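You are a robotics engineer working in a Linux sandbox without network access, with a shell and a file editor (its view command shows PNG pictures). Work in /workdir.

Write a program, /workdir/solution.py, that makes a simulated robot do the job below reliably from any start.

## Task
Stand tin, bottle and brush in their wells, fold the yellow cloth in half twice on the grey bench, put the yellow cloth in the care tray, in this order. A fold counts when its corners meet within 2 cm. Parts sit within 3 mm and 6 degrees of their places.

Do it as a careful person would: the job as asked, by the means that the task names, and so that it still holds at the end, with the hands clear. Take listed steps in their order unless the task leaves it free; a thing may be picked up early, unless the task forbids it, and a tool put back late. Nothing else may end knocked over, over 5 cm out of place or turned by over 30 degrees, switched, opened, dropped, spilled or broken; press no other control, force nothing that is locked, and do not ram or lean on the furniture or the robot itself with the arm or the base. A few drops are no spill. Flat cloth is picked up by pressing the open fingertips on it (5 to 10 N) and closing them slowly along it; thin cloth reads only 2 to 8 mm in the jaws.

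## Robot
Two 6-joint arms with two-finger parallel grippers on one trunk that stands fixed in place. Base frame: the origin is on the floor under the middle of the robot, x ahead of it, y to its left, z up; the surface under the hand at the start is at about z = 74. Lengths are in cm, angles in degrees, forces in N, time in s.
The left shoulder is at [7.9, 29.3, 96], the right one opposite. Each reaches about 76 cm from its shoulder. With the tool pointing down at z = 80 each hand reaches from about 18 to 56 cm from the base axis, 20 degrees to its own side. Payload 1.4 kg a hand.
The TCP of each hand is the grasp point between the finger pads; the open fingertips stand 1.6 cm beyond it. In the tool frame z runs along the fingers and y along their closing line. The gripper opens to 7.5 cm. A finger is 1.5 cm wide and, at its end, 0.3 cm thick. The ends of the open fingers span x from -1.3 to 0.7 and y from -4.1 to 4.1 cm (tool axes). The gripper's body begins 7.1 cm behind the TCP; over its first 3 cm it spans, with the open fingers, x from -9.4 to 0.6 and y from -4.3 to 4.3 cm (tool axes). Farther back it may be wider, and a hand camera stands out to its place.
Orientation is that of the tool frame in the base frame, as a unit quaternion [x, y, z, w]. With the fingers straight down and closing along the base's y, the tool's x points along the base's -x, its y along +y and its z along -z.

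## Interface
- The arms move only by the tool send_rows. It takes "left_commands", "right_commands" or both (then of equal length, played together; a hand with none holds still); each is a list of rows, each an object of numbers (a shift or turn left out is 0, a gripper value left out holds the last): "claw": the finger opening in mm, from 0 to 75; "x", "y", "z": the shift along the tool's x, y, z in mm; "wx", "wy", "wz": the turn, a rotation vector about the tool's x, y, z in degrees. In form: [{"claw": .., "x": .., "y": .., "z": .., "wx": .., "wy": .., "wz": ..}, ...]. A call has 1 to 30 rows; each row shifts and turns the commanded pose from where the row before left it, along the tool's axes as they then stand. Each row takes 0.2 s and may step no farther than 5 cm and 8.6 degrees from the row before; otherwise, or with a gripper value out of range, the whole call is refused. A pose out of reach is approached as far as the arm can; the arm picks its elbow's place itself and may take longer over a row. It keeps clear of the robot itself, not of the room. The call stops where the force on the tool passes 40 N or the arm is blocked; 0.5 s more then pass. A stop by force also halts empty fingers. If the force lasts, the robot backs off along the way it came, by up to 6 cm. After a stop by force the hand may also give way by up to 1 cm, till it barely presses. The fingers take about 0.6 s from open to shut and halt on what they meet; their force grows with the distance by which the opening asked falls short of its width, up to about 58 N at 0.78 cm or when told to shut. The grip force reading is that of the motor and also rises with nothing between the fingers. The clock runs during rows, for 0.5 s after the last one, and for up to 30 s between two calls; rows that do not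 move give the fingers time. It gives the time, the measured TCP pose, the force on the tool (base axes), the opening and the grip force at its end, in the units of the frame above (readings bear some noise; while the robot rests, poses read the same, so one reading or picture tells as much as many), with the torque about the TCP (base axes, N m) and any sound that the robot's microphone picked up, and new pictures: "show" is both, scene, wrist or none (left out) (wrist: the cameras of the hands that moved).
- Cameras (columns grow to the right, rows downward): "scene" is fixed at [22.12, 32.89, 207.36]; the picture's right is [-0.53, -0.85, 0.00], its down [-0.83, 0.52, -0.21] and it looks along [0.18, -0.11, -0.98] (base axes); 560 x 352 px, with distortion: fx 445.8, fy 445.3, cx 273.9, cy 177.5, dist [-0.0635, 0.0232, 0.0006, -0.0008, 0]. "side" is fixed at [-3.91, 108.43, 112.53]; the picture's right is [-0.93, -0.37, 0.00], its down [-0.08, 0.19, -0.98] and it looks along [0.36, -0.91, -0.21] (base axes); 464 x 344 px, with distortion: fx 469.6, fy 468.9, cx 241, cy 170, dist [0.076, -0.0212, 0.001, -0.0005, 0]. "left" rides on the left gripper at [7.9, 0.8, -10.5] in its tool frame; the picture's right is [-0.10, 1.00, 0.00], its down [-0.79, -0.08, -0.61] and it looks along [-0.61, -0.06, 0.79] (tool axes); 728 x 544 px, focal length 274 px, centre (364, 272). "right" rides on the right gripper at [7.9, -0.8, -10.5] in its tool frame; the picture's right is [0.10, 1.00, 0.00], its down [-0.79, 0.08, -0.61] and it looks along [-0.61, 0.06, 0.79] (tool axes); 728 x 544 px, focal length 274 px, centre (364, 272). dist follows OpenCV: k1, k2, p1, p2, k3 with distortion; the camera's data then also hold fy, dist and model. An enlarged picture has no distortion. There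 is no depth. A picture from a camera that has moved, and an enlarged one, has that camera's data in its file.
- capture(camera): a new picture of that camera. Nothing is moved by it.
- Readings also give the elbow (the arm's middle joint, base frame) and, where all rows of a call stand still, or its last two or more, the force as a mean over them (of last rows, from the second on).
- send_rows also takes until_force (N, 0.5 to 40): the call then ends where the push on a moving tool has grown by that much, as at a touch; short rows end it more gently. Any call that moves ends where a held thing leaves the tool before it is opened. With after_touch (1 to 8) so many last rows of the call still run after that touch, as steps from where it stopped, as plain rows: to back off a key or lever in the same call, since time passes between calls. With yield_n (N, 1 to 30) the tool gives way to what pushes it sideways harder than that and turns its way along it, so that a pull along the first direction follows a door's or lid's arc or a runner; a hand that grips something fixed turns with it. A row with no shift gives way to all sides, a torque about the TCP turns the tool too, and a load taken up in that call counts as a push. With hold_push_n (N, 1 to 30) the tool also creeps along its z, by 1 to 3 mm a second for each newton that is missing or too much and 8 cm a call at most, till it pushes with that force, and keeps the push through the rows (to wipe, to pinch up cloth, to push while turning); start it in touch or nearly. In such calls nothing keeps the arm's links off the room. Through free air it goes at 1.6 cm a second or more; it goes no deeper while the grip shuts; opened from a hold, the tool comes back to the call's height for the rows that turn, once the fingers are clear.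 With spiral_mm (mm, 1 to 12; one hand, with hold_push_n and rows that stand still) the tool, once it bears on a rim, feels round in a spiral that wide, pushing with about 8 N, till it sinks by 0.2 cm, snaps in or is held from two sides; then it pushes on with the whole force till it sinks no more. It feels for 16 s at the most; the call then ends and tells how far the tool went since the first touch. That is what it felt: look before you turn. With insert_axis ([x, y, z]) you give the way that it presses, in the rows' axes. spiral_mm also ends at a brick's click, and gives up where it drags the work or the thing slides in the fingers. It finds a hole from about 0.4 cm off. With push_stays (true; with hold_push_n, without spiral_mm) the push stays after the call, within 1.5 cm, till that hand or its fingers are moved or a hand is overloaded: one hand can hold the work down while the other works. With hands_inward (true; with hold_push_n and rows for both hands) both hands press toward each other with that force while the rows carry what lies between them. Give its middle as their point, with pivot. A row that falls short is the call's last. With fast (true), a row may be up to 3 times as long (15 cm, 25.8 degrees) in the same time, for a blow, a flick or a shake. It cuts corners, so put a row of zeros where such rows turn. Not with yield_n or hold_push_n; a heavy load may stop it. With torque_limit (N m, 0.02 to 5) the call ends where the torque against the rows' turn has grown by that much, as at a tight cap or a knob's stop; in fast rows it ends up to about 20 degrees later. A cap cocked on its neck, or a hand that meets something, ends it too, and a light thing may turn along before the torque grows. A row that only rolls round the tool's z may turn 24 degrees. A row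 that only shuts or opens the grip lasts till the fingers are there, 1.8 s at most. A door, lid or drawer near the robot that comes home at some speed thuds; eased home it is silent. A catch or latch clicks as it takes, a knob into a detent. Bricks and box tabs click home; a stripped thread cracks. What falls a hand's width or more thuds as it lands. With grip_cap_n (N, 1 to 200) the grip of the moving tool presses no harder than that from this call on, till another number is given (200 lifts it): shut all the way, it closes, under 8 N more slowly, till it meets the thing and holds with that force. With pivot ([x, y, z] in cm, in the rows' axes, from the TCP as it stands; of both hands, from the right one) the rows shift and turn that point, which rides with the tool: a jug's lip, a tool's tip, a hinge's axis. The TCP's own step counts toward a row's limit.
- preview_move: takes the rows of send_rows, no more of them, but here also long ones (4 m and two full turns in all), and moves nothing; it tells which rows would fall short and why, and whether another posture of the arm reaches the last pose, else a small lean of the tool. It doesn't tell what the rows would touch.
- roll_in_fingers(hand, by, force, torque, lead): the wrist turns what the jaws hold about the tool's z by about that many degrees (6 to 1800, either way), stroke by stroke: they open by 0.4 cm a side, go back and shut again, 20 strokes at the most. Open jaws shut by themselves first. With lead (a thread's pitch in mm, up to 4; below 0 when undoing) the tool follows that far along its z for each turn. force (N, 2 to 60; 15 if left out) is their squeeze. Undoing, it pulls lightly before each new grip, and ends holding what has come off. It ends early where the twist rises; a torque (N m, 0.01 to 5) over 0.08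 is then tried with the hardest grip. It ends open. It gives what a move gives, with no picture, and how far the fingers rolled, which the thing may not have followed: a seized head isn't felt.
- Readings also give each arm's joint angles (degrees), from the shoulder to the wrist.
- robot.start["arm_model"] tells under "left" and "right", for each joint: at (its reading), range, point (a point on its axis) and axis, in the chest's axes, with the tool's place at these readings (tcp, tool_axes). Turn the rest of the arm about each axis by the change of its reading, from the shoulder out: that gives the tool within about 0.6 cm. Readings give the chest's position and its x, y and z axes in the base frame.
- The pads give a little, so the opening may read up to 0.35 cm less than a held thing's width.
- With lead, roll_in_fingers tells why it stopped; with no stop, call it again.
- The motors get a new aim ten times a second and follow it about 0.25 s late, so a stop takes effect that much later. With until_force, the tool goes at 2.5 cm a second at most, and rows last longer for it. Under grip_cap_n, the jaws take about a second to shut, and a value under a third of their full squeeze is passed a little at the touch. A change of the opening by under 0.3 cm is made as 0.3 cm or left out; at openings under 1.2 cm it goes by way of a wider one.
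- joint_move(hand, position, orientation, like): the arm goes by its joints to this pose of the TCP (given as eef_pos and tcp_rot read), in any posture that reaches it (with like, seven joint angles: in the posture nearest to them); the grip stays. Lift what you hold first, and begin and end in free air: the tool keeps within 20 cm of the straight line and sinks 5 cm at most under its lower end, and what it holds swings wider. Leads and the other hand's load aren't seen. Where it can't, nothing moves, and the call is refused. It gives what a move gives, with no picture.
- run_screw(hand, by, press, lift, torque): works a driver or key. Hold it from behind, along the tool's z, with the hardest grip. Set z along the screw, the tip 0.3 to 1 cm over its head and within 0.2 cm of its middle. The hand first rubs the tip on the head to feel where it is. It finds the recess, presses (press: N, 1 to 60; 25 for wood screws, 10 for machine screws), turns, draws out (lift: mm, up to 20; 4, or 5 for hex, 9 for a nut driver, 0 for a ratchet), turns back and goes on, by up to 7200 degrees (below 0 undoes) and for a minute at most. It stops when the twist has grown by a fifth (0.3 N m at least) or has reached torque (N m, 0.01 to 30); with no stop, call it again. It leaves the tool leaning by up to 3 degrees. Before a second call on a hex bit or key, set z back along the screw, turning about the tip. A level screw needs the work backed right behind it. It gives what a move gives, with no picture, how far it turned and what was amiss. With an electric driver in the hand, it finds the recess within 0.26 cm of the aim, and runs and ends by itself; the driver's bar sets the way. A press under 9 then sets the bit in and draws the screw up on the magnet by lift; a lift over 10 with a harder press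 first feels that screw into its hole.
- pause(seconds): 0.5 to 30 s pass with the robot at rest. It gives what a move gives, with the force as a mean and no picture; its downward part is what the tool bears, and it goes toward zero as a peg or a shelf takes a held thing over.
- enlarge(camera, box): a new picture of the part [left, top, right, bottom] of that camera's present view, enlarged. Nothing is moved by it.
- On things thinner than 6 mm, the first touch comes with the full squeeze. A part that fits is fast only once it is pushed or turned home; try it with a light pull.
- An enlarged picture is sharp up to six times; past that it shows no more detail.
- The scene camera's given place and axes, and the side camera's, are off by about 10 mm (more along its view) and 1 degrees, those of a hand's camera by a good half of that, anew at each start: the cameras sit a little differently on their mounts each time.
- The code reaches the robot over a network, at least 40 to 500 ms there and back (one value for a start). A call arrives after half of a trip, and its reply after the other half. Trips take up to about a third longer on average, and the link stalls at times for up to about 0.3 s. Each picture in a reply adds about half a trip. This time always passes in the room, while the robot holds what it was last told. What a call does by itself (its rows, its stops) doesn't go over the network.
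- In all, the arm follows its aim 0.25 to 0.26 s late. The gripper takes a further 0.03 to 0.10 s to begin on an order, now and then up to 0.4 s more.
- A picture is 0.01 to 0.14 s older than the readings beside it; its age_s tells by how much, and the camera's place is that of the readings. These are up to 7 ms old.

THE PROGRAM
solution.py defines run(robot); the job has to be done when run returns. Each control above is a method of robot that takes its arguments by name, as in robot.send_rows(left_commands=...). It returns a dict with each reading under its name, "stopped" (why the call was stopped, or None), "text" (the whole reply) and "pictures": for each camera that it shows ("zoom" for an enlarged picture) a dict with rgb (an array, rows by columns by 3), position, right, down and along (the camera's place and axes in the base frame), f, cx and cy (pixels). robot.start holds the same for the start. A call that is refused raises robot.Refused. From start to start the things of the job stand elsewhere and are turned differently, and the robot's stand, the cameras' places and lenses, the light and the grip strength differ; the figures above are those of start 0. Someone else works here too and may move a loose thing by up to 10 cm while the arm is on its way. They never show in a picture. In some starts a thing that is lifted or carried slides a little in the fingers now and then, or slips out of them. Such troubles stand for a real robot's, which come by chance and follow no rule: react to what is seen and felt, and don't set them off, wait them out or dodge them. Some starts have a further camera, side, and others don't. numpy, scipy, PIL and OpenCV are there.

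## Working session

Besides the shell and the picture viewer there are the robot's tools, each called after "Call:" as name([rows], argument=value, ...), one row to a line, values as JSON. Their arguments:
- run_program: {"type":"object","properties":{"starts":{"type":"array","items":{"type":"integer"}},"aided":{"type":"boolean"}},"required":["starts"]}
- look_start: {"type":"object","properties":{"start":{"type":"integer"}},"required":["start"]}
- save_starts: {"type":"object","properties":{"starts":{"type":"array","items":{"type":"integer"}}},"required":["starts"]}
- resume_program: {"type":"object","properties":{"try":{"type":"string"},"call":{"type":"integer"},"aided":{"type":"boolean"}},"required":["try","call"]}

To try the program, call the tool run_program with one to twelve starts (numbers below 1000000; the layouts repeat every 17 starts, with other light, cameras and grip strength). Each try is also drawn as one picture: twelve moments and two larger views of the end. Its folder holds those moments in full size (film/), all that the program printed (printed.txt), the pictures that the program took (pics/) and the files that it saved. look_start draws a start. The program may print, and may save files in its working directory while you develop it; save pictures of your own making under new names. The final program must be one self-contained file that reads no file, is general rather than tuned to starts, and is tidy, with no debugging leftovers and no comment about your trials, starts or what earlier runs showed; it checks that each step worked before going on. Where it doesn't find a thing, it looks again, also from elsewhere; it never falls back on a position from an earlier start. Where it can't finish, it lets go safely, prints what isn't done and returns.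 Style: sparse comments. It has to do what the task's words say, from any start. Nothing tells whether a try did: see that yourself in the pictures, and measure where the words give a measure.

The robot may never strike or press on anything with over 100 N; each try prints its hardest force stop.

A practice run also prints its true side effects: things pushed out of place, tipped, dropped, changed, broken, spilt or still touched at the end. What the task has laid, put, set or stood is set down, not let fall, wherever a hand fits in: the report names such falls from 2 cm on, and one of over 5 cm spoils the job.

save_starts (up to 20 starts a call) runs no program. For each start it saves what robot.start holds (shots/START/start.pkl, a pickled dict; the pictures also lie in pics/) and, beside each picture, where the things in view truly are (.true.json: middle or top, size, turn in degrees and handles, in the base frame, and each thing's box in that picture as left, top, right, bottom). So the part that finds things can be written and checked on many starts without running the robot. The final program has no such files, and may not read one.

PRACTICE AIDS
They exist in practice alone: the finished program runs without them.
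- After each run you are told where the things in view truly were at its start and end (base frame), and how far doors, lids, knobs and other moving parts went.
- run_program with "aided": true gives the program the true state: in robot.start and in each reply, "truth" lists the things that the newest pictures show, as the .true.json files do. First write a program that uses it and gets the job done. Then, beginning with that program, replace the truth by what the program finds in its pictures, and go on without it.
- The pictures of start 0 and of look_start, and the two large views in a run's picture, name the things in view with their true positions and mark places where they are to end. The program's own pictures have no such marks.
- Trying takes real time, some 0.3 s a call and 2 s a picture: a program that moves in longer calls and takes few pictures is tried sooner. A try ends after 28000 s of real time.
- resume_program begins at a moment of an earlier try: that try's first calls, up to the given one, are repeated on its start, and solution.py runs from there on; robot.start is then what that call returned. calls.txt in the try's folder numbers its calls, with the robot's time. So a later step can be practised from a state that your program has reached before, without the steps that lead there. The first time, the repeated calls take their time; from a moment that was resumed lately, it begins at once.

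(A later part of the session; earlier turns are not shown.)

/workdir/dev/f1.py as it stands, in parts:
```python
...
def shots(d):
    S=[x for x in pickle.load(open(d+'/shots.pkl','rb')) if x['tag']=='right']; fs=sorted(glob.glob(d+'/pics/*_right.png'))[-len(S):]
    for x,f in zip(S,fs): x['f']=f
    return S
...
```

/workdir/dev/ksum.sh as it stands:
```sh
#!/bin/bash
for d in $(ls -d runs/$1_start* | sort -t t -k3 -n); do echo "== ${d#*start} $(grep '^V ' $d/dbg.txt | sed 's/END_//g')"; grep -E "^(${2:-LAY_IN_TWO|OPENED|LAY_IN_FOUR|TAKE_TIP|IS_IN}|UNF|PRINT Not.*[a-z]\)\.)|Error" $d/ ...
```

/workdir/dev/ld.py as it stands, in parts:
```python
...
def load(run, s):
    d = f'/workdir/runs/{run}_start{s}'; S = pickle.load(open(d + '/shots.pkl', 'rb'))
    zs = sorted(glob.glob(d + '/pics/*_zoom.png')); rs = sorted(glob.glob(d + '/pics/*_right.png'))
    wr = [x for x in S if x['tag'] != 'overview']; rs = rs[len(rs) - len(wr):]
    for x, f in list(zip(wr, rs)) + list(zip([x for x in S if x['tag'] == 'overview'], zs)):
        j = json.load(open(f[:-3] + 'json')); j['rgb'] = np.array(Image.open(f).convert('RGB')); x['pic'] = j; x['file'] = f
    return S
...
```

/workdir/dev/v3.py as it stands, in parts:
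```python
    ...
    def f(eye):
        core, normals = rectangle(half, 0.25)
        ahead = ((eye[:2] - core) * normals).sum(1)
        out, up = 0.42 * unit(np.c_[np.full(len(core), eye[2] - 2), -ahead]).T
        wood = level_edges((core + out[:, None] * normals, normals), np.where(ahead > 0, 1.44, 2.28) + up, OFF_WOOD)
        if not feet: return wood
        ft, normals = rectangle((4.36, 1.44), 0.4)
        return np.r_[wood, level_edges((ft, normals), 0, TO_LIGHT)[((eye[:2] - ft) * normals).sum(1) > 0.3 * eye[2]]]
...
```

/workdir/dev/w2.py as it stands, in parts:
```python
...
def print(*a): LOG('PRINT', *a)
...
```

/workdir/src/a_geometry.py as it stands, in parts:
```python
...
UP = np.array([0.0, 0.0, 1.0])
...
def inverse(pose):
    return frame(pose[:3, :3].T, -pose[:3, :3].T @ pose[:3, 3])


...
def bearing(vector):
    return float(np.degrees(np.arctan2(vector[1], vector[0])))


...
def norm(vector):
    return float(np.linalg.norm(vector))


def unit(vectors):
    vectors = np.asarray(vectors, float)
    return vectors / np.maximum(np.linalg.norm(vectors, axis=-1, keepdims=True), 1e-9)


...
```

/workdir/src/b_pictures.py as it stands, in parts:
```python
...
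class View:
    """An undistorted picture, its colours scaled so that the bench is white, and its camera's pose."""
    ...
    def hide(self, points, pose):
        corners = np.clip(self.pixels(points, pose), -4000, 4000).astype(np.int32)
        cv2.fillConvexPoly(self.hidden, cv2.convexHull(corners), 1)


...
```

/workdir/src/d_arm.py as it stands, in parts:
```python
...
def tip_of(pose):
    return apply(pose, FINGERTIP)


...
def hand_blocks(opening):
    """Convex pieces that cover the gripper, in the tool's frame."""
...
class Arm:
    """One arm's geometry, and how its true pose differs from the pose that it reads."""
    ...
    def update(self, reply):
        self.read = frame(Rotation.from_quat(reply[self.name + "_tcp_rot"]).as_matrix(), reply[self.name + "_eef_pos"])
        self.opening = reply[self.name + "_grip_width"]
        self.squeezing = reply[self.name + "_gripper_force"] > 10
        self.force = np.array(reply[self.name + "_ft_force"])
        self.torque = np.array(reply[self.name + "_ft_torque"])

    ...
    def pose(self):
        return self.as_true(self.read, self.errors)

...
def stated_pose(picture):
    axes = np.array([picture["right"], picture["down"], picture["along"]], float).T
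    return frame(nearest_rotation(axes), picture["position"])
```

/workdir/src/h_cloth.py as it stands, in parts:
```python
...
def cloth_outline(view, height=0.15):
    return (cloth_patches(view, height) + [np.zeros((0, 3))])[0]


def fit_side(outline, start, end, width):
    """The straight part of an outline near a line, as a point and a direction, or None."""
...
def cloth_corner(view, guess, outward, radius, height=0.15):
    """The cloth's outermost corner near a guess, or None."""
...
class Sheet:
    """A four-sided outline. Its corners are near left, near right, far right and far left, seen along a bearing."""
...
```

```bash
cd /workdir; dev/ksum.sh 075 "LAY_IN_TWO|TURN_STRIP|TAKE_END|FOLD_OVER|FOLD_AGAIN|TURN_STACK"; grep -n -A12 "^TAKE_END" runs/075_start103/dbg.txt | cut -c1-220 | head -40
```

```text
== 102 
TWO L -0.6 -0.2 0.0 R 0.8 0.5 0.4
TURN_STRIP L -0.2 0.6 0.0 R 0.5 0.4 0.1 dir 13
END 0.4 pinch 3.5 -7.8 -0.3 4.1 -7.5 -0.2
FOLD_OVER LT 0.1 0.8 0.1 RT 0.4 1.0 0.8 RB -0.3 0.7 1.2 max 1.4 dir 11
FOLD_AGAIN LT 0.1 0.8 0.1 RT 0.5 1.1 0.6 RB -0.1 0.8 0.8 max 1.4 dir 13
TURN_STACK LT -0.0 0.8 0.1 RT 0.4 1.1 0.6 RB -0.2 0.8 0.8 max 1.3 dir -1
PRINT Not done put the cloth in the tray the cloth does not lie within the tray.
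== 103 
TWO L -3.7 -0.4 0.0 R 0.6 0.3 0.2
TURN_STRIP L -1.0 3.5 0.1 R 0.3 -0.5 0.2 dir 8
END 0.38 pinch 3.2 -7.2 -0.2 3.4 -7.7 -0.0
FOLD_OVER LT -0.1 3.9 0.0 RT 0.9 3.6 1.1 RB -0.7 4.1 1.3 max 4.3 dir 13
FOLD_AGAIN LT -0.2 4.0 0.0 RT 0.8 3.8 0.5 RB -0.9 4.2 0.7 max 4.3 dir 15
TURN_STACK LT -0.2 3.9 0.0 RT 0.9 3.7 0.5 RB -0.8 4.1 0.7 max 4.3 dir -6
== 104 
TWO L 0.5 0.2 0.1 R 0.4 0.8 0.3
TURN_STRIP L 0.5 -0.2 0.1 R 0.8 0.7 0.0 dir 14
END 0.55 pinch 2.9 -8.0 -0.0 3.8 -7.5 -0.0
FOLD_OVER LT 0.5 -0.2 0.1 RT 0.2 -0.4 1.2 RB -0.0 -0.9 1.2 max 1.5 dir 13
FOLD_AGAIN LT 0.4 -0.2 0.1 RT 0.2 -0.5 1.0 RB -0.2 -0.9 1.0 max 1.3 dir 16
TURN_STACK LT 0.4 -0.2 0.1 RT 0.3 -0.4 1.0 RB -0.1 -0.9 1.0 max 1.3 dir 1
== 105 
TWO L 1.2 0.4 0.1 R -0.3 1.4 0.0
TURN_STRIP L 1.0 -0.3 0.1 R 1.1 0.9 0.0 dir 16
END 0.5 pinch 2.6 -8.1 0.2 3.9 -7.5 0.2
FOLD_OVER LT 0.7 -0.3 0.1 RT 1.3 -2.2 0.4 RB 1.0 -1.8 1.2 max 2.6 dir 22
FOLD_AGAIN LT 0.8 -0.3 0.1 RT 1.3 -1.9 0.5 RB 1.0 -1.7 0.8 max 2.3 dir 26
TURN_STACK LT 0.8 -0.3 0.0 RT 1.2 -1.8 0.6 RB 1.1 -1.7 0.9 max 2.3 dir 5
PRINT Not done put the cloth in the tray the cloth does not lie within the tray.
== 106 
TWO L 0.5 0.5 0.1 R 0.7 0.8 0.4
TURN_STRIP L 0.6 0.0 0.1 R 0.7 0.7 0.0 dir 14
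END 0.34 pinch 3.2 -8.2 0.2 4.1 -7.7 0.2
FOLD_OVER LT 0.5 -0.1 0.1 RT 2.4 -5.6 0.6 RB 1.3 -6.5 0.3 max 6.6 dir 28
FOLD_AGAIN LT 0.5 -0.2 0.1 RT 2.4 -5.6 0.6 RB 1.6 -6.3 0.4 max 6.5 dir 29
TURN_STACK LT 0.5 -0.2 0.1 RT 2.4 -5.6 0.5 RB 1.5 -6.3 0.4 max 6.5 dir 19
PRINT Not done put the cloth in the tray the cloth does not lie within the tray.
== 107 
TWO L 0.4 0.3 0.2 R 0.2 0.9 0.2
TURN_STRIP L 0.5 -0.0 0.1 R 0.7 0.8 0.0 dir 16
END 0.38 pinch 2.6 -8.4 -0.0 3.5 -7.8 -0.0
FOLD_OVER LT 0.4 0.0 0.2 RT 1.9 -2.7 0.9 RB 1.1 -3.0 0.9 max 3.4 dir 26
FOLD_AGAIN LT 0.4 0.1 0.2 RT 2.0 -2.6 0.8 RB 1.0 -2.9 0.8 max 3.3 dir 26
TURN_STACK LT 0.4 0.0 0.1 RT 2.0 -2.6 0.8 RB 1.1 -2.9 0.8 max 3.3 dir 8
PRINT Not done put the cloth in the tray the cloth does not lie within the tray.
== 108 
TWO L -0.0 -0.1 0.2 R 0.6 0.7 0.3
TURN_STRIP L 0.1 0.1 0.2 R 0.6 0.5 0.0 dir 14
END 0.4 pinch 3.1 -7.8 -0.1 3.8 -7.5 -0.1
FOLD_OVER LT 0.3 0.1 0.1 RT 0.7 -0.4 1.0 RB 0.1 -0.6 1.3 max 1.4 dir 17
FOLD_AGAIN LT 0.2 0.2 0.2 RT 0.6 -0.3 0.7 RB 0.0 -0.4 0.9 max 1.0 dir 21
TURN_STACK LT 0.2 0.2 0.2 RT 0.7 -0.3 0.7 RB -0.0 -0.5 1.0 max 1.1 dir 0
== 109 
TWO L -2.2 -0.4 0.1 R 0.7 0.3 0.2
TURN_STRIP L 0.0 -0.6 0.5 R 0.5 -0.4 0.2 dir 16
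END 0.36 pinch 4.2 -6.6 -0.1 4.6 -7.1 0.1
FOLD_OVER LT -0.3 -0.3 0.2 RT 1.1 -0.2 1.5 RB -0.2 0.6 1.2 max 1.9 dir 21
FOLD_AGAIN LT -0.3 -0.3 0.2 RT 1.2 -0.2 1.1 RB -0.3 0.6 0.9 max 1.8 dir 25
TURN_STACK LT -0.3 -0.3 0.2 RT 1.2 -0.1 1.1 RB -0.2 0.7 0.9 max 1.8 dir 1
== 110 
TWO L -3.6 -0.5 0.0 R 0.4 0.1 0.2
TURN_STRIP L -0.5 0.7 0.0 R 0.1 -0.5 0.2 dir 12
END 0.53 pinch 4.2 -6.9 -0.2 4.2 -7.4 -0.0
FOLD_OVER LT -0.4 1.1 0.0 RT -0.1 0.9 1.1 RB -1.0 1.1 1.3 max 2.0 dir 15
FOLD_AGAIN LT -0.3 1.2 0.1 RT -0.0 0.9 0.8 RB -1.1 1.2 0.9 max 1.8 dir 18
TURN_STACK LT -0.3 1.1 0.1 RT -0.0 0.9 0.8 RB -1.0 1.2 0.9 max 1.8 dir -1
== 111 
TWO L -0.0 0.3 0.2 R -0.3 1.0 0.2
TURN_STRIP L 0.3 0.1 0.1 R 0.8 0.7 0.0 dir 14
END 0.55 pinch 2.8 -7.8 -0.1 3.7 -7.3 -0.1
FOLD_OVER LT 0.3 0.2 0.1 RT 1.2 -1.4 0.8 RB 0.8 -1.8 1.0 max 2.3 dir 17
FOLD_AGAIN LT 0.3 0.3 0.1 RT 1.2 -1.3 0.8 RB 0.8 -1.7 0.9 max 2.2 dir 21
TURN_STACK LT 0.3 0.3 0.1 RT 1.3 -1.3 0.8 RB 0.8 -1.6 0.9 max 2.1 dir 3
== 112 
TWO L -1.3 -0.0 0.0 R -0.0 0.9 0.3
TURN_STRIP L -0.1 1.4 0.0 R 0.4 1.2 0.0 dir 15
END 0.31 pinch 3.0 -7.1 0.0 3.7 -6.1 0.0
FOLD_OVER LT 0.2 1.4 0.0 RT 1.1 0.9 1.3 RB 1.3 -0.2 1.3 max 2.3 dir 23
FOLD_AGAIN LT 0.3 1.5 0.0 RT 1.2 1.2 1.1 RB 1.3 -0.1 1.1 max 2.2 dir 27
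TURN_STACK LT 0.3 1.6 0.0 RT 1.2 1.3 1.1 RB 1.4 -0.1 1.1 max 2.3 dir 3
== 113 
TWO L 0.6 0.5 0.2 R 0.1 1.1 0.4
TURN_STRIP L 0.7 -0.1 0.1 R 1.1 0.7 0.0 dir 15
END 0.52 pinch 3.1 -7.8 0.3 4.3 -7.4 0.3
FOLD_OVER LT 0.6 -0.0 0.0 RT 0.9 -1.5 1.0 RB 0.5 -1.8 1.9 max 2.7 dir 22
FOLD_AGAIN LT 0.6 -0.1 0.0 RT 0.9 -1.5 0.8 RB 0.7 -1.8 1.2 max 2.3 dir 26
TURN_STACK LT 0.7 -0.1 0.0 RT 0.9 -1.5 0.8 RB 0.8 -1.7 1.2 max 2.2 dir 5
PRINT Not done put the cloth in the tray the cloth does not lie within the tray.
171:TAKE_END (True, 0.38, 'pinch', ([3.2, -7.2, -0.2], [3.4, -7.7, -0.0]))
172-  #148 send_rows t=190.2 real=14.4 {'left_commands': 20} l p=[32.61, 3.72, 83.35] F=[-2.7, 1.6, 0.3] T=[0.04, -0.09, 0.02] w=0.38 g=51 
173-  #149 send_rows t=192.6 real=8.6 {'left_commands': 9} l p=[37.53, 5.14, 83.19] F=[-4.2, 2.9, 0.6] T=[0.01, -0.1, 0.02] w=0.38 g=51 
174-  #150 capture t=192.6 real=1.2 {'camera': 'left'} 
175-CLOTH_CORNER None
176-  #151 send_rows t=195.3 real=9.5 {'left_commands': 10} l p=[42.89, 6.73, 81.13] F=[-4.9, 0.9, 0.9] T=[0.11, -0.12, 0.01] w=0.38 g=51 
177-  #152 capture t=195.3 real=1.5 {'camera': 'left'} 
178-CLOTH_CORNER [(0, [-0.0, 0.0], [0.2])]
179-  #153 send_rows t=197.9 real=8.4 {'left_commands': 10} l p=[47.8, 9.0, 77.69] F=[-6.7, 2.7, 0.7] T=[0.02, -0.07, 0.03] w=0.38 g=51 
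180-  #154 send_rows t=199.1 real=4.6 {'left_commands': 3} l p=[47.91, 9.04, 77.63] F=[-4.2, 1.1, 1.0] T=[0.05, -0.07, 0.05] w=0.38 g=51 
181-  #155 send_rows t=200.5 real=4.2 {'left_commands': 3} l p=[47.8, 9.04, 77.3] F=[-2.7, 0.6, 0.4] T=[0.1, -0.05, 0.05] w=0.38 g=51 
182-  #156 send_rows t=202.0 real=4.4 {'left_commands': 3} l p=[47.75, 8.98, 77.33] F=[-1.3, 1.9, 0.6] T=[0.03, -0.01, 0.0] w=1.79 g=0 
183-  #157 send_rows t=204.2 real=7.0 {'left_commands': 8} l p=[48.42, 9.43, 77.23] F=[3.4, -1.3, -1.3] T=[0.01, 0.03, -0.06] w=3.49 g=0 
```

```bash
cd /workdir; cat dev/tile.py; F=""; for s in 102 103 105 106 107 108; do F="$F $(python3 - <<EOF
import re,glob
d='runs/075_start$s'; shots=[]; hit=None
for l in open(d+'/dbg.txt'):
    if re.match(r'  #\d+ (capture|enlarge)',l): shots.append(l)
    if l.startswith('TAKE_END'): hit=len(shots)
fs=[f for f in sorted(glob.glob(d+'/pics/*.png')) if not f.split('/')[-1].startswith('000')]
print(fs[hit], fs[hit+1])
EOF
)"; done; echo $F; python3 dev/tile.py 4 480 $F
```

```text
import sys,glob,cv2,numpy as np
# tile.py cols width files...
c,W=int(sys.argv[1]),int(sys.argv[2]); ims=[]
for g in sys.argv[3:]:
    im=cv2.imread(g); H=int(W*im.shape[0]/im.shape[1]) if not ims else ims[0].shape[0]
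    im=cv2.resize(im,(W,H),interpolation=cv2.INTER_AREA); cv2.putText(im,g.split('/')[1].split('start')[-1]+':'+g.split('/')[-1][:-4],(3,14),0,0.5,(255,0,255),1); ims.append(im)
ims+=[ims[0]*0]*(-len(ims)%c)
cv2.imwrite('t.png',np.vstack([np.hstack(ims[i:i+c]) for i in range(0,len(ims),c)]))
runs/075_start102/pics/200_left.png runs/075_start102/pics/202_left.png runs/075_start103/pics/178_left.png runs/075_start103/pics/180_left.png runs/075_start105/pics/206_left.png runs/075_start105/pics/208_left.png runs/075_start106/pics/205_left.png runs/075_start106/pics/208_left.png runs/075_start107/pics/200_left.png runs/075_start107/pics/202_left.png runs/075_start108/pics/197_left.png runs/075_start108/pics/199_left.png
```

View /workdir/t.png

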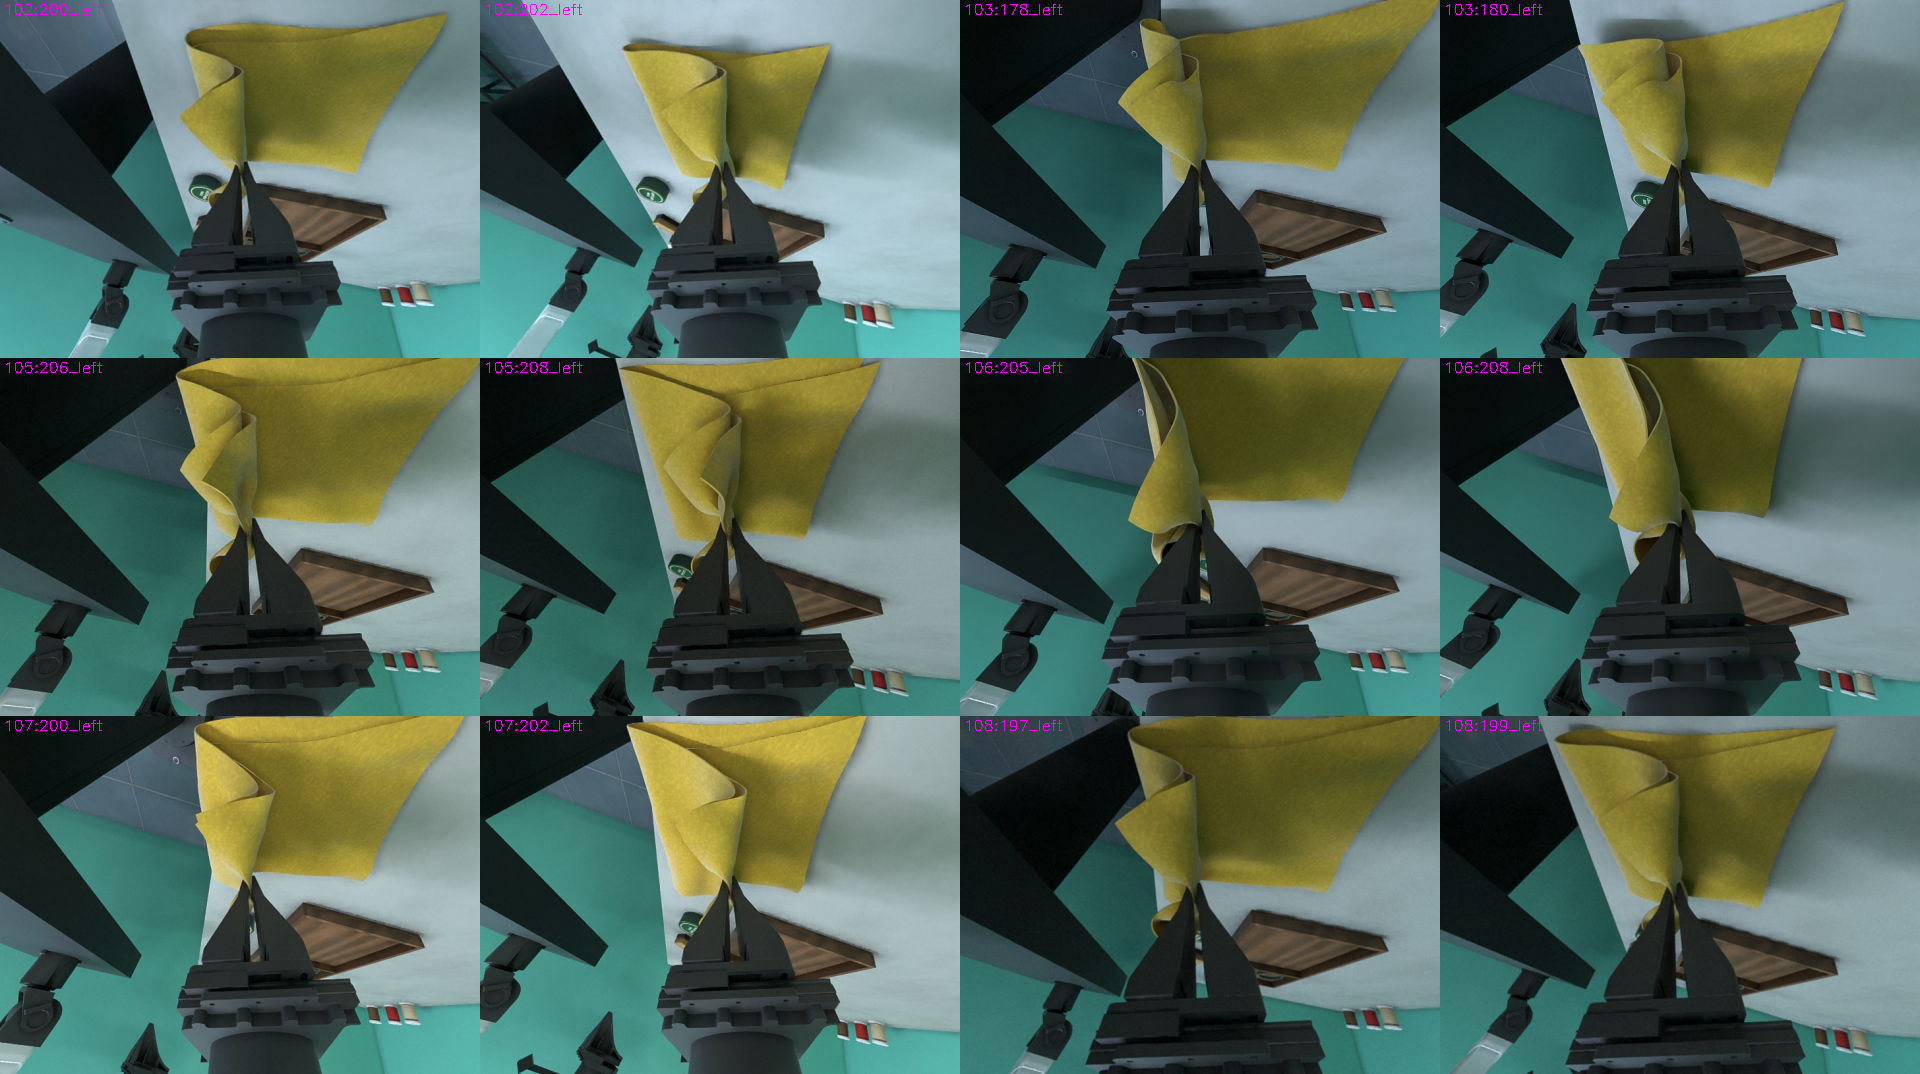

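```bash
cd /workdir; cat > dev/z1.py <<'EOF'
import sys,re,glob,json,pickle,zlib,base64
import numpy as np
from PIL import Image
src=''.join(open(f).read() for f in sorted(glob.glob('src/*.py'))); exec(src)
np.set_printoptions(precision=1,suppress=True,linewidth=200)
def state(d,name):
    s=pickle.loads(zlib.decompress(base64.b64decode(open(d+'/'+name+'.state').read())))
    arms=[Arm.__new__(Arm),Arm.__new__(Arm)]
    for a,v in zip(arms,s['arms']): a.__dict__.update(v)
    return arms,s
def view_of(f,arm,opening):
    p=json.load(open(f[:-4]+'.json')); p['rgb']=np.array(Image.open(f).convert('RGB'))
    arm.read=stated_pose(p)@inverse(arm.mount); arm.opening=opening
    v=View(p,arm.pose@arm.camera_on_tool)
    for b in hand_blocks(opening): v.hide(b,arm.pose)
    return v
def shots(d,tag):
    n=0; hit=[]
    for l in open(d+'/dbg.txt'):
        if re.match(r'  #\d+ (capture|enlarge)',l): n+=1
        if l.startswith(tag): hit.append(n)
    return [f for f in sorted(glob.glob(d+'/pics/*.png')) if not f.split('/')[-1].startswith('000')],hit
if __name__=='__main__':
  for d in sorted(glob.glob('runs/075_start*')):
    (L,R),s=state(d,'strip'); fs,hit=shots(d,'TAKE_END'); h=hit[-1]
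    _,ts=shots(d,'TURN_STRIP')
    k=ts[0]
    v=view_of(fs[k],L,0.0); sh=Sheet(cloth_outline(v,0.4),12)
    c=sh.corners
    print(d[-3:],'len %.1f wid %.1f far-end %.1f near-end %.1f dir %.0f'%(sh.length,sh.width,norm(c[2]-c[3]),norm(c[0]-c[1]),bearing(sh.far)),fs[k][-12:], 'edge dir %.0f'%(bearing(c[3]-c[2])-90), c[3][:2],c[2][:2])
    for f in fs[h:h+2]:
        v=view_of(f,L,0.4); o=cloth_outline(v); way=sh.far; across=-sh.right
        tip=tip_of(L.pose)
        ahead=o[(o-tip)@way>2]
        r=ahead[(ahead@unit(way-across)).argmax()]
        r2=cloth_corner(v,r,unit(way-across),3)
        l=ahead[(ahead@unit(way+across)).argmax()]
        l2=cloth_corner(v,l,unit(way+across),3)
        side=fit_side(o,r+1*across,r+14*across,3.5)
        e=side[1]; w=np.cross(e,UP)
        print('     ',r2 is not None,l2 is not None,r[:2],l[:2],'edge %.0f'%(bearing(e)-90),'l-r: along e %.1f, off line %.1f; r off line %.1f'%((l-r)@e,(l-side[0])@w,(r-side[0])@w),'dir lr %.0f'%(bearing(l-r)-90))
EOF
python3 dev/z1.py
```

```text
102 len 14.5 wid 29.6 far-end 14.4 near-end 14.7 dir 12 178_left.png edge dir 11 [58.3 29.5] [61.1 15.4]
      True True [47.9 11.6] [44.6 27.2] edge 11 l-r: along e 16.0, off line 0.2; r off line 0.4 dir lr 12
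      True True [47.5 10.9] [44.8 27.2] edge 11 l-r: along e 16.6, off line 0.3; r off line -0.1 dir lr 9
103 len 14.4 wid 29.4 far-end 14.4 near-end 14.4 dir 15 155_left.png edge dir 16 [63.9 21.5] [68.   7.6]
      True False [53.8  3.2] [48.8 17.5] edge 18 l-r: along e 15.1, off line 0.4; r off line 0.6 dir lr 19
      True True [53.2  2.8] [48.3 18.2] edge 19 l-r: along e 16.2, off line 0.3; r off line -0.0 dir lr 18
104 len 14.7 wid 29.6 far-end 14.9 near-end 14.5 dir 13 183_left.png edge dir 11 [61.1 23.1] [64.1  8.5]
      True False [48.4  5.3] [45.3 18.4] edge 13 l-r: along e 13.4, off line 0.4; r off line 0.5 dir lr 13
      True False [48.   5.2] [45.  19.1] edge 13 l-r: along e 14.2, off line 0.2; r off line 0.0 dir lr 12
105 len 15.1 wid 29.9 far-end 15.3 near-end 14.9 dir 16 181_left.png edge dir 14 [63.1 21.5] [66.7  6.6]
      True False [50.7  3.8] [46.8 17.2] edge 16 l-r: along e 14.0, off line 0.5; r off line 0.5 dir lr 16
      True False [50.3  3.6] [46.3 18. ] edge 16 l-r: along e 15.0, off line 0.2; r off line 0.0 dir lr 15
106 len 15.2 wid 29.7 far-end 15.2 near-end 15.1 dir 13 182_left.png edge dir 12 [63.3 18.2] [66.4  3.3]
      True False [49.9  3.4] [45.9 13.6] edge 23 l-r: along e 10.9, off line 0.2; r off line -0.1 dir lr 22
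      True False [49.5  3.2] [45.6 14.2] edge 21 l-r: along e 11.6, off line 0.1; r off line -0.2 dir lr 19
107 len 14.8 wid 29.5 far-end 14.7 near-end 14.8 dir 16 178_left.png edge dir 15 [63.8 22.5] [67.6  8.3]
      True False [51.4  4.3] [46.4 18.2] edge 20 l-r: along e 14.8, off line 0.5; r off line 0.4 dir lr 20
      True False [51.   4.3] [46.2 18.7] edge 20 l-r: along e 15.2, off line 0.4; r off line -0.1 dir lr 18
108 len 14.6 wid 29.6 far-end 14.6 near-end 14.7 dir 14 176_left.png edge dir 14 [59.8 27.9] [63.3 13.8]
      True False [48.7  9.8] [44.9 24. ] edge 14 l-r: along e 14.7, off line 0.4; r off line 0.7 dir lr 15
      True True [48.4  9.4] [44.7 24.5] edge 15 l-r: along e 15.6, off line 0.3; r off line 0.0 dir lr 14
109 len 15.7 wid 29.2 far-end 15.3 near-end 16.1 dir 15 180_left.png edge dir 15 [63.9 19.5] [67.8  4.7]
      True True [52.6  1.1] [47.7 15.7] edge 21 l-r: along e 15.4, off line 0.7; r off line 0.1 dir lr 19
      True True [52.2  0.7] [47.7 15.6] edge 18 l-r: along e 15.6, off line 0.4; r off line -0.1 dir lr 17
110 len 14.7 wid 29.6 far-end 14.7 near-end 14.7 dir 11 153_left.png edge dir 11 [63.8 18.8] [66.7  4.4]
      True False [52.   1.2] [48.1 15.4] edge 19 l-r: along e 14.7, off line 1.2; r off line 0.1 dir lr 15
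      True True [51.4  0.4] [47.6 16.3] edge 15 l-r: along e 16.3, off line 0.3; r off line -0.1 dir lr 14
111 len 14.6 wid 29.8 far-end 14.4 near-end 14.8 dir 14 174_left.png edge dir 13 [58.1 17.9] [61.5  3.9]
      True False [48.1  0.8] [44.3 14.7] edge 15 l-r: along e 14.4, off line 0.3; r off line 0.4 dir lr 15
      True False [47.8  0.5] [44.1 15.3] edge 15 l-r: along e 15.2, off line 0.3; r off line -0.0 dir lr 14
112 len 14.5 wid 29.7 far-end 14.5 near-end 14.5 dir 16 179_left.png edge dir 16 [58.8 25.2] [62.8 11.2]
      True True [49.   4.8] [44.  20.2] edge 19 l-r: along e 16.2, off line 0.4; r off line 0.3 dir lr 18
      True True [48.4  4.3] [43.9 20.2] edge 17 l-r: along e 16.5, off line 0.4; r off line -0.1 dir lr 16
113 len 14.9 wid 29.8 far-end 15.1 near-end 14.7 dir 14 188_left.png edge dir 13 [61.5 19.7] [64.9  4.9]
      True False [49.3  1.9] [45.8 15.7] edge 14 l-r: along e 14.2, off line 0.3; r off line 0.5 dir lr 14
      True False [48.8  1.6] [45.5 16.1] edge 15 l-r: along e 14.9, off line 0.3; r off line -0.2 dir lr 13
```

```bash
cd /workdir; ls runs/073_start102 runs/073_start102/film; ls runs/073_start102/pics/*.png | tail -6; F=""; for s in 102 104 108 105 109 110; do F="$F $(ls runs/073_start$s/pics/*.png | tail -3 | tr '\n' ' ')"; done; python3 dev/tile.py 6 330 $F; cat dev/crop.py
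```

```text
runs/073_start102:
calls.txt
film
film.png
pics
printed.txt
solution.py

runs/073_start102/film:
00_0s.png
01_29s.png
02_55s.png
03_90s.png
04_114s.png
05_162s.png
06_204s.png
07_281s.png
08_353s.png
09_489s.png
10_572s.png
11_663s.png
runs/073_start102/pics/323_left.png
runs/073_start102/pics/325_left.png
runs/073_start102/pics/347_left.png
runs/073_start102/pics/376_right.png
runs/073_start102/pics/382_right.png
runs/073_start102/pics/411_right.png
import sys,cv2,numpy as np
# crop.py cols size files... : crops around the largest yellow patch
c,W=int(sys.argv[1]),int(sys.argv[2]); ims=[]
for g in sys.argv[3:]:
    im=cv2.imread(g); b,gr,r=[im[...,i].astype(int) for i in range(3)]
    m=((r>1.6*b)&(gr>1.6*b)&(gr>0.75*r)&(r>50)).astype(np.uint8)
    n,l,st,ce=cv2.connectedComponentsWithStats(m); k=1+st[1:,4].argmax(); x,y,w,h=st[k,:4]
    s=max(w,h)//2+15; p=cv2.copyMakeBorder(im,400,400,400,400,0); cx,cy=x+w//2+400,y+h//2+400
    im=cv2.resize(p[cy-s:cy+s,cx-s:cx+s],(W,W),interpolation=cv2.INTER_CUBIC); im=np.clip(im*1.3,0,255).astype(np.uint8)
    cv2.putText(im,g.split('/')[1].split('start')[-1]+':'+g.split('/')[-1][:-4],(3,14),0,0.5,(255,0,255),1); ims.append(im)
ims+=[ims[0]*0]*(-len(ims)%c)
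cv2.imwrite('t.png',np.vstack([np.hstack(ims[i:i+c]) for i in range(0,len(ims),c)]))
```

View /workdir/t.png

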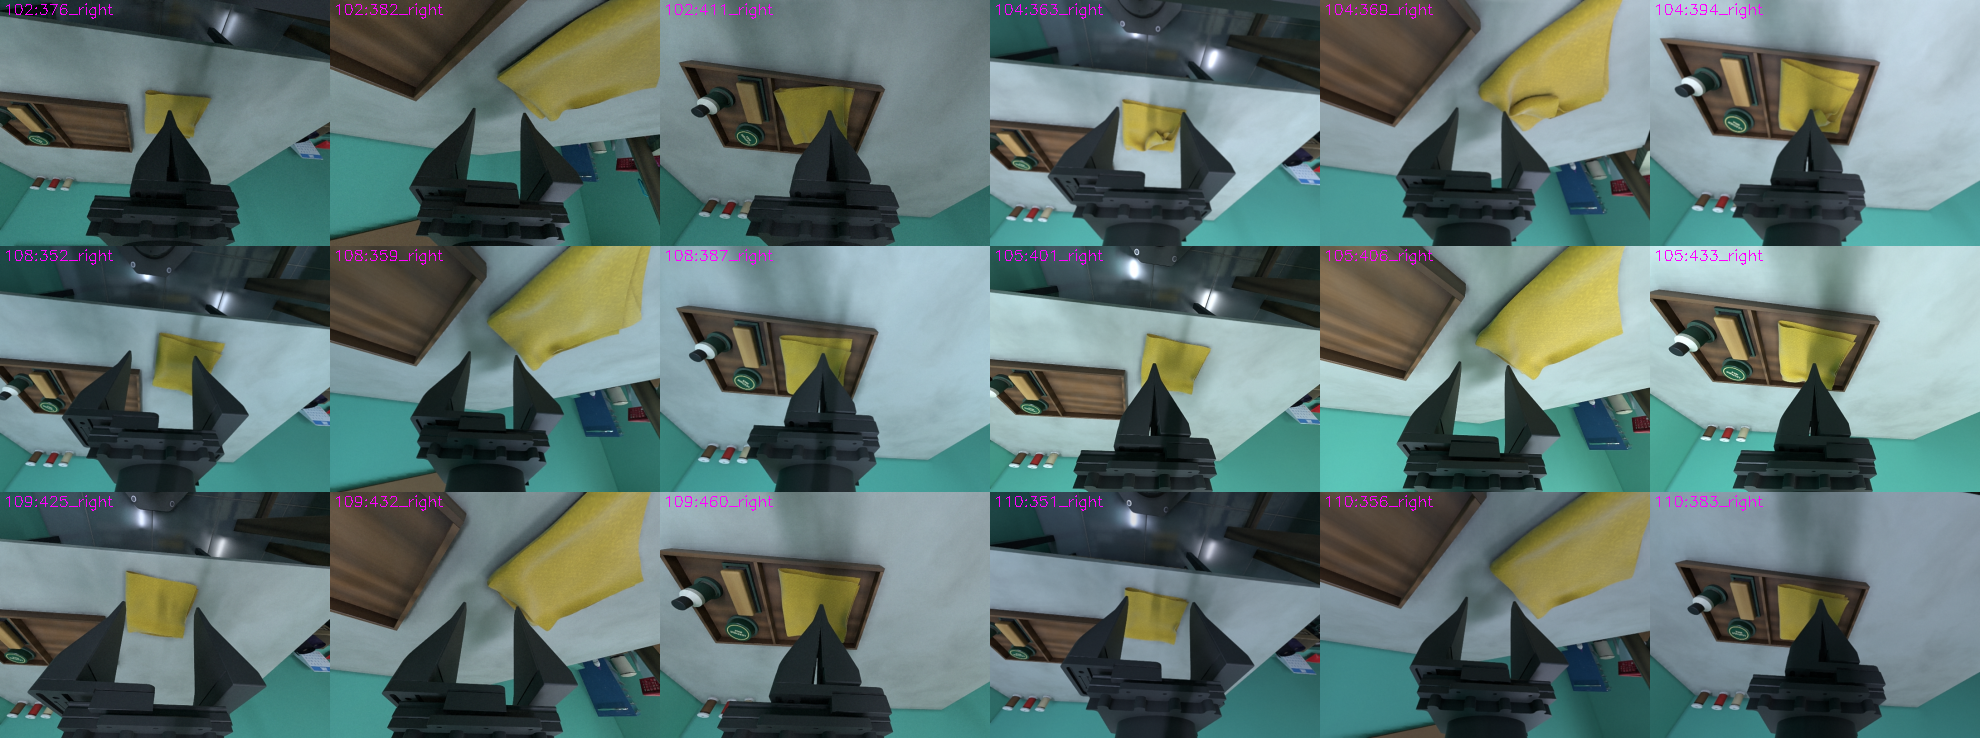

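```bash
cd /workdir; ls -t dev | head -40 | tr '\n' ' '; echo; grep -l "lay_in_tray\|take_tip\|take_stack\|tow" dev/*.py bak/*/*.py | tr '\n' ' '; echo; for d in $(ls -d runs/0[3-7]*_start* | awk -F_ '!s[$1]++'); do echo "$d $(ls -d ${d%_*}_* | wc -l) $(grep -h -A1 -E '^def (take_tip|take_stack|lay_in_tray|carry[a-z_]*|tow[a-z_]*)\(' $d/solution.py | grep -E '"""' | tr -s ' ' | tr '\n' ' ' | cut -c1-230)"; done
```

```text
z1.py pick.py w2.py dbg.py s9.py crop.py undef.py shot.py p3.py p3sum.sh r1.py f1.py f2.py f3.py k3.py w1.py r5.py states.py k2.py r4.py r3.py r2.py k4.py cat.py ksum.sh r0.py t_inner.py t_steer.py k1.py wsum.sh after2.py v9.py ld2.py nop.py y4.py c1.py y2.py y3.py c2.py tile.py 
dev/base.py dev/c1.py dev/cl0.py dev/cl1.py dev/cl2.py dev/cl3.py dev/cl7.py dev/k1.py dev/p1.py dev/r1.py dev/r5.py dev/w1.py dev/w2.py dev/x3.py bak/src_a/d_arm.py bak/src_b/d_arm.py bak/src_b/e_rig.py bak/src_b/g_handling.py bak/src_c/d_arm.py bak/src_c/e_rig.py bak/src_c/g_handling.py bak/src_d/d_arm.py bak/src_d/e_rig.py bak/src_d/g_handling.py bak/src_d/i_folding.py bak/src_e/d_arm.py bak/src_e/e_rig.py bak/src_e/g_handling.py bak/src_e/i_folding.py bak/src_f/d_arm.py bak/src_f/e_rig.py bak/src_f/g_handling.py bak/src_f/i_folding.py bak/src_g/d_arm.py bak/src_g/e_rig.py bak/src_g/g_handling.py bak/src_g/i_folding.py bak/src_h/d_arm.py bak/src_h/e_rig.py bak/src_h/g_handling.py bak/src_h/i_folding.py bak/src_h/j_job.py bak/src_i/d_arm.py bak/src_i/e_rig.py bak/src_i/g_handling.py bak/src_i/i_folding.py bak/src_i/j_job.py bak/src_j/d_arm.py bak/src_j/e_rig.py bak/src_j/g_handling.py bak/src_j/i_folding.py bak/src_j/j_job.py bak/src_k/d_arm.py bak/src_k/e_rig.py bak/src_k/g_handling.py bak/src_k/i_folding.py bak/src_k/j_job.py bak/src_l/d_arm.py bak/src_l/e_rig.py bak/src_l/g_handling.py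 bak/src_l/i_folding.py bak/src_l/j_job.py bak/src_m/d_arm.py bak/src_m/e_rig.py bak/src_m/g_handling.py bak/src_m/i_folding.py bak/src_m/j_job.py bak/src_n/d_arm.py bak/src_n/e_rig.py bak/src_n/g_handling.py bak/src_n/i_folding.py bak/src_n/j_job.py bak/src_o/d_arm.py bak/src_o/e_rig.py bak/src_o/g_handling.py bak/src_o/i_folding.py bak/src_o/j_job.py bak/src_p/d_arm.py bak/src_p/e_rig.py bak/src_p/g_handling.py bak/src_p/i_folding.py bak/src_p/j_job.py bak/src_q/d_arm.py bak/src_q/e_rig.py bak/src_q/g_handling.py bak/src_q/i_folding.py bak/src_q/j_job.py bak/src_r/d_arm.py bak/src_r/e_rig.py bak/src_r/g_handling.py bak/src_r/i_folding.py bak/src_r/j_job.py bak/src_s/d_arm.py bak/src_s/e_rig.py bak/src_s/g_handling.py bak/src_s/i_folding.py bak/src_s/j_job.py bak/src_t/d_arm.py bak/src_t/e_rig.py bak/src_t/g_handling.py bak/src_t/i_folding.py bak/src_t/j_job.py 
runs/030_start0 12  """Lifts the held part and takes it low over these poses. Returns whether it is still held.""" 
runs/031_start0 5  """Lifts the held part and takes it low over these poses. Returns whether it is still held.""" 
runs/032_start1 8  """Lifts the held part and takes it low over these poses. Returns whether it is still held.""" 
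runs/033_start1 6  """Lifts the held part and takes it low over these poses. Returns whether it is still held.""" 
runs/034_start1 8  """Lifts the held part and takes it low over these poses. Returns whether it is still held.""" 
runs/035_start0 12  """Lifts the held part and takes it low over these poses. Returns whether it is still held.""" 
runs/036_start0 12  """Lifts the held part and takes it low over these poses. Returns whether it is still held.""" 
runs/037_start8 1  """Lifts the held part and takes it low over these poses. Returns whether it is still held.""" 
runs/038_start8 1  """Lifts the held part and takes it low over these poses. Returns whether it is still held.""" 
runs/039_start0 12  """Lifts the held part and takes it low over these poses. Returns whether it is still held.""" 
runs/040_start0 12  """Lifts the held part and takes it low over these poses. Returns whether it is still held.""" 
runs/041_start0 12  """Lifts the held part and takes it low over these poses. Returns whether it is still held.""" 
runs/042_start0 12  """Lifts the held part and takes it low over these poses. Returns whether it is still held.""" 
runs/043_start0 12  """Lifts the held part and takes it low over these poses. Returns whether it is still held.""" 
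runs/044_start51 12  """Lifts the held part and takes it low over these poses. Returns whether it is still held."""  """Takes the strip's held end through places that lie so far along a way from a point, and so high."""  """Tows the stack by its crea
runs/045_start51 12  """Lifts the held part and takes it low over these poses. Returns whether it is still held."""  """Takes the strip's held end through places that lie so far along a way from a point, and so high."""  """Tows the stack by its crea
runs/046_start0 12  """Lifts the held part and takes it low over these poses. Returns whether it is still held."""  """Takes the strip's held end through places that lie so far along a way from a point, and so high."""  """Tows the stack by its crea
runs/047_start0 12  """Lifts the held part and takes it low over these poses. Returns whether it is still held."""  """Takes the strip's held end through places that lie so far along a way from a point, and so high."""  """Tows the stack by its crea
runs/048_start0 12  """Lifts the held part and takes it low over these poses. Returns whether it is still held."""  """Takes the strip's held end through places that lie so far along a way from a point, and so high."""  """Tows the stack by its crea
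runs/049_start0 12  """Lifts the held part and takes it low over these poses. Returns whether it is still held."""  """Takes the strip's held end through places that lie so far along a way from a point, and so high."""  """Tows the stack by its crea
runs/050_start0 12  """Lifts the held part and takes it low over these poses. Returns whether it is still held."""  """Takes the strip's held end through places that lie so far along a way from a point, and so high."""  """Pinches up the corner of t
runs/051_start0 12  """Lifts the held part and takes it low over these poses. Returns whether it is still held."""  """Takes the strip's held end through places that lie so far along a way from a point, and so high."""  """Pinches up the corner of t
runs/052_start0 12  """Lifts the held part and takes it low over these poses. Returns whether it is still held."""  """Takes the strip's held end through places that lie so far along a way from a point, and so high."""  """Pinches up the corner of t
runs/053_start0 12  """Lifts the held part and takes it low over these poses. Returns whether it is still held."""  """Takes the strip's held end through places that lie so far along a way from a point, and so high."""  """Pinches up the corner of t
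runs/054_start5 1  """Lifts the held part and takes it low over these poses. Returns whether it is still held."""  """Takes the strip's held end through places that lie so far along a way from a point, and so high."""  """Pinches up the corner of t
runs/055_start0 12  """Lifts the held part and takes it low over these poses. Returns whether it is still held."""  """Pinches up the corner of the stack in which its creases meet. Returns whether it is held."""  """Tows the stack by its folded corn
runs/056_start0 12  """Lifts the held part and takes it low over these poses. Returns whether it is still held."""  """Pinches up the corner of the stack in which its creases meet. Returns whether it is held."""  """Tows the stack by its folded corn
runs/057_start5 1  """Lifts the held part and takes it low over these poses. Returns whether it is still held."""  """Pinches up the corner of the stack in which its creases meet. Returns whether it is held."""  """Tows the stack by its folded corn
runs/058_start0 12  """Lifts the held part and takes it low over these poses. Returns whether it is still held."""  """Pinches up the corner of the stack in which its creases meet. Returns whether it is held."""  """Tows the stack by its folded corn
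runs/059_start0 12  """Lifts the held part and takes it low over these poses. Returns whether it is still held."""  """Pinches up the corner of the stack in which its creases meet. Returns whether it is held."""  """Tows the stack by its folded corn
runs/060_start5 1  """Lifts the held part and takes it low over these poses. Returns whether it is still held."""  """Pinches up the corner of the stack in which its creases meet. Returns whether it is held."""  """Tows the stack by its folded corn
runs/061_start0 12  """Lifts the held part and takes it low over these poses. Returns whether it is still held."""  """Pinches up the corner of the stack in which its creases meet. Returns whether it is held."""  """Tows the stack by its folded corn
runs/062_start5 1  """Lifts the held part and takes it low over these poses. Returns whether it is still held."""  """Pinches up the corner of the stack in which its creases meet. Returns whether it is held."""  """Tows the stack by its folded corn
runs/063_start5 1  """Lifts the held part and takes it low over these poses. Returns whether it is still held."""  """Pinches up the corner of the stack in which its creases meet. Returns whether it is held."""  """Tows the stack by its folded corn
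runs/064_start0 12  """Lifts the held part and takes it low over these poses. Returns whether it is still held."""  """Pinches up the stack's far right corner. Returns whether it is held."""  """Turns the stack's open corner to the tray, tows it by 
runs/065_start5 1  """Lifts the held part and takes it low over these poses. Returns whether it is still held."""  """Pinches up a ridge behind the stack's far right corner. Returns whether it is held."""  """Turns the stack's open corner to the tr
runs/066_start5 1  """Lifts the held part and takes it low over these poses. Returns whether it is still held."""  """Pinches up a ridge behind the stack's far right corner. Returns whether it is held."""  """Turns the stack's open corner to the tr
runs/067_start0 12  """Lifts the held part and takes it low over these poses. Returns whether it is still held."""  """Pinches up the stack's far right corner. Returns whether it is held."""  """Turns the stack's open corner to the tray, tows it by 
runs/068_start0 12  """Lifts the held part and takes it low over these poses. Returns whether it is still held."""  """Pinches up the stack's far right corner. Returns whether it is held."""  """Turns the stack's open corner to the tray, tows it by 
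runs/069_start17 12  """Lifts the held part and takes it low over these poses. Returns whether it is still held."""  """Pinches up the stack's far right corner. Returns whether it is held."""  """Turns the stack's open corner to the tray, tows it by 
runs/070_start17 12  """Lifts the held part and takes it low over these poses. Returns whether it is still held."""  """Pinches up the stack's far right corner. Returns whether it is held."""  """Turns the stack's open corner to the tray, tows it by 
runs/071_start0 12  """Lifts the held part and takes it low over these poses. Returns whether it is still held."""  """Pinches up the stack's far right corner. Returns whether it is held."""  """Turns the stack's open corner to the tray, tows it by 
runs/072_start0 11  """Lifts the held part and takes it low over these poses. Returns whether it is still held."""  """Pinches up the stack's far right corner. Returns whether it is held."""  """Turns the stack's open corner to the tray, tows it by 
runs/073_start102 12  """Lifts the held part and takes it low over these poses. Returns whether it is still held."""  """Pinches up the stack's far right corner. Returns whether it is held."""  """Turns the stack's open corner to the tray, tows it by 
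runs/074_start102 12  """Lifts the held part and takes it low over these poses. Returns whether it is still held."""  """Pinches up the stack's far right corner. Returns whether it is held."""  """Tows the stack over the rim by the corner that ties it
runs/075_start102 12  """Lifts the held part and takes it low over these poses. Returns whether it is still held."""  """Pinches up the stack's far right corner. Returns whether it is held."""  """Tows the stack over the rim by the corner that ties it
```

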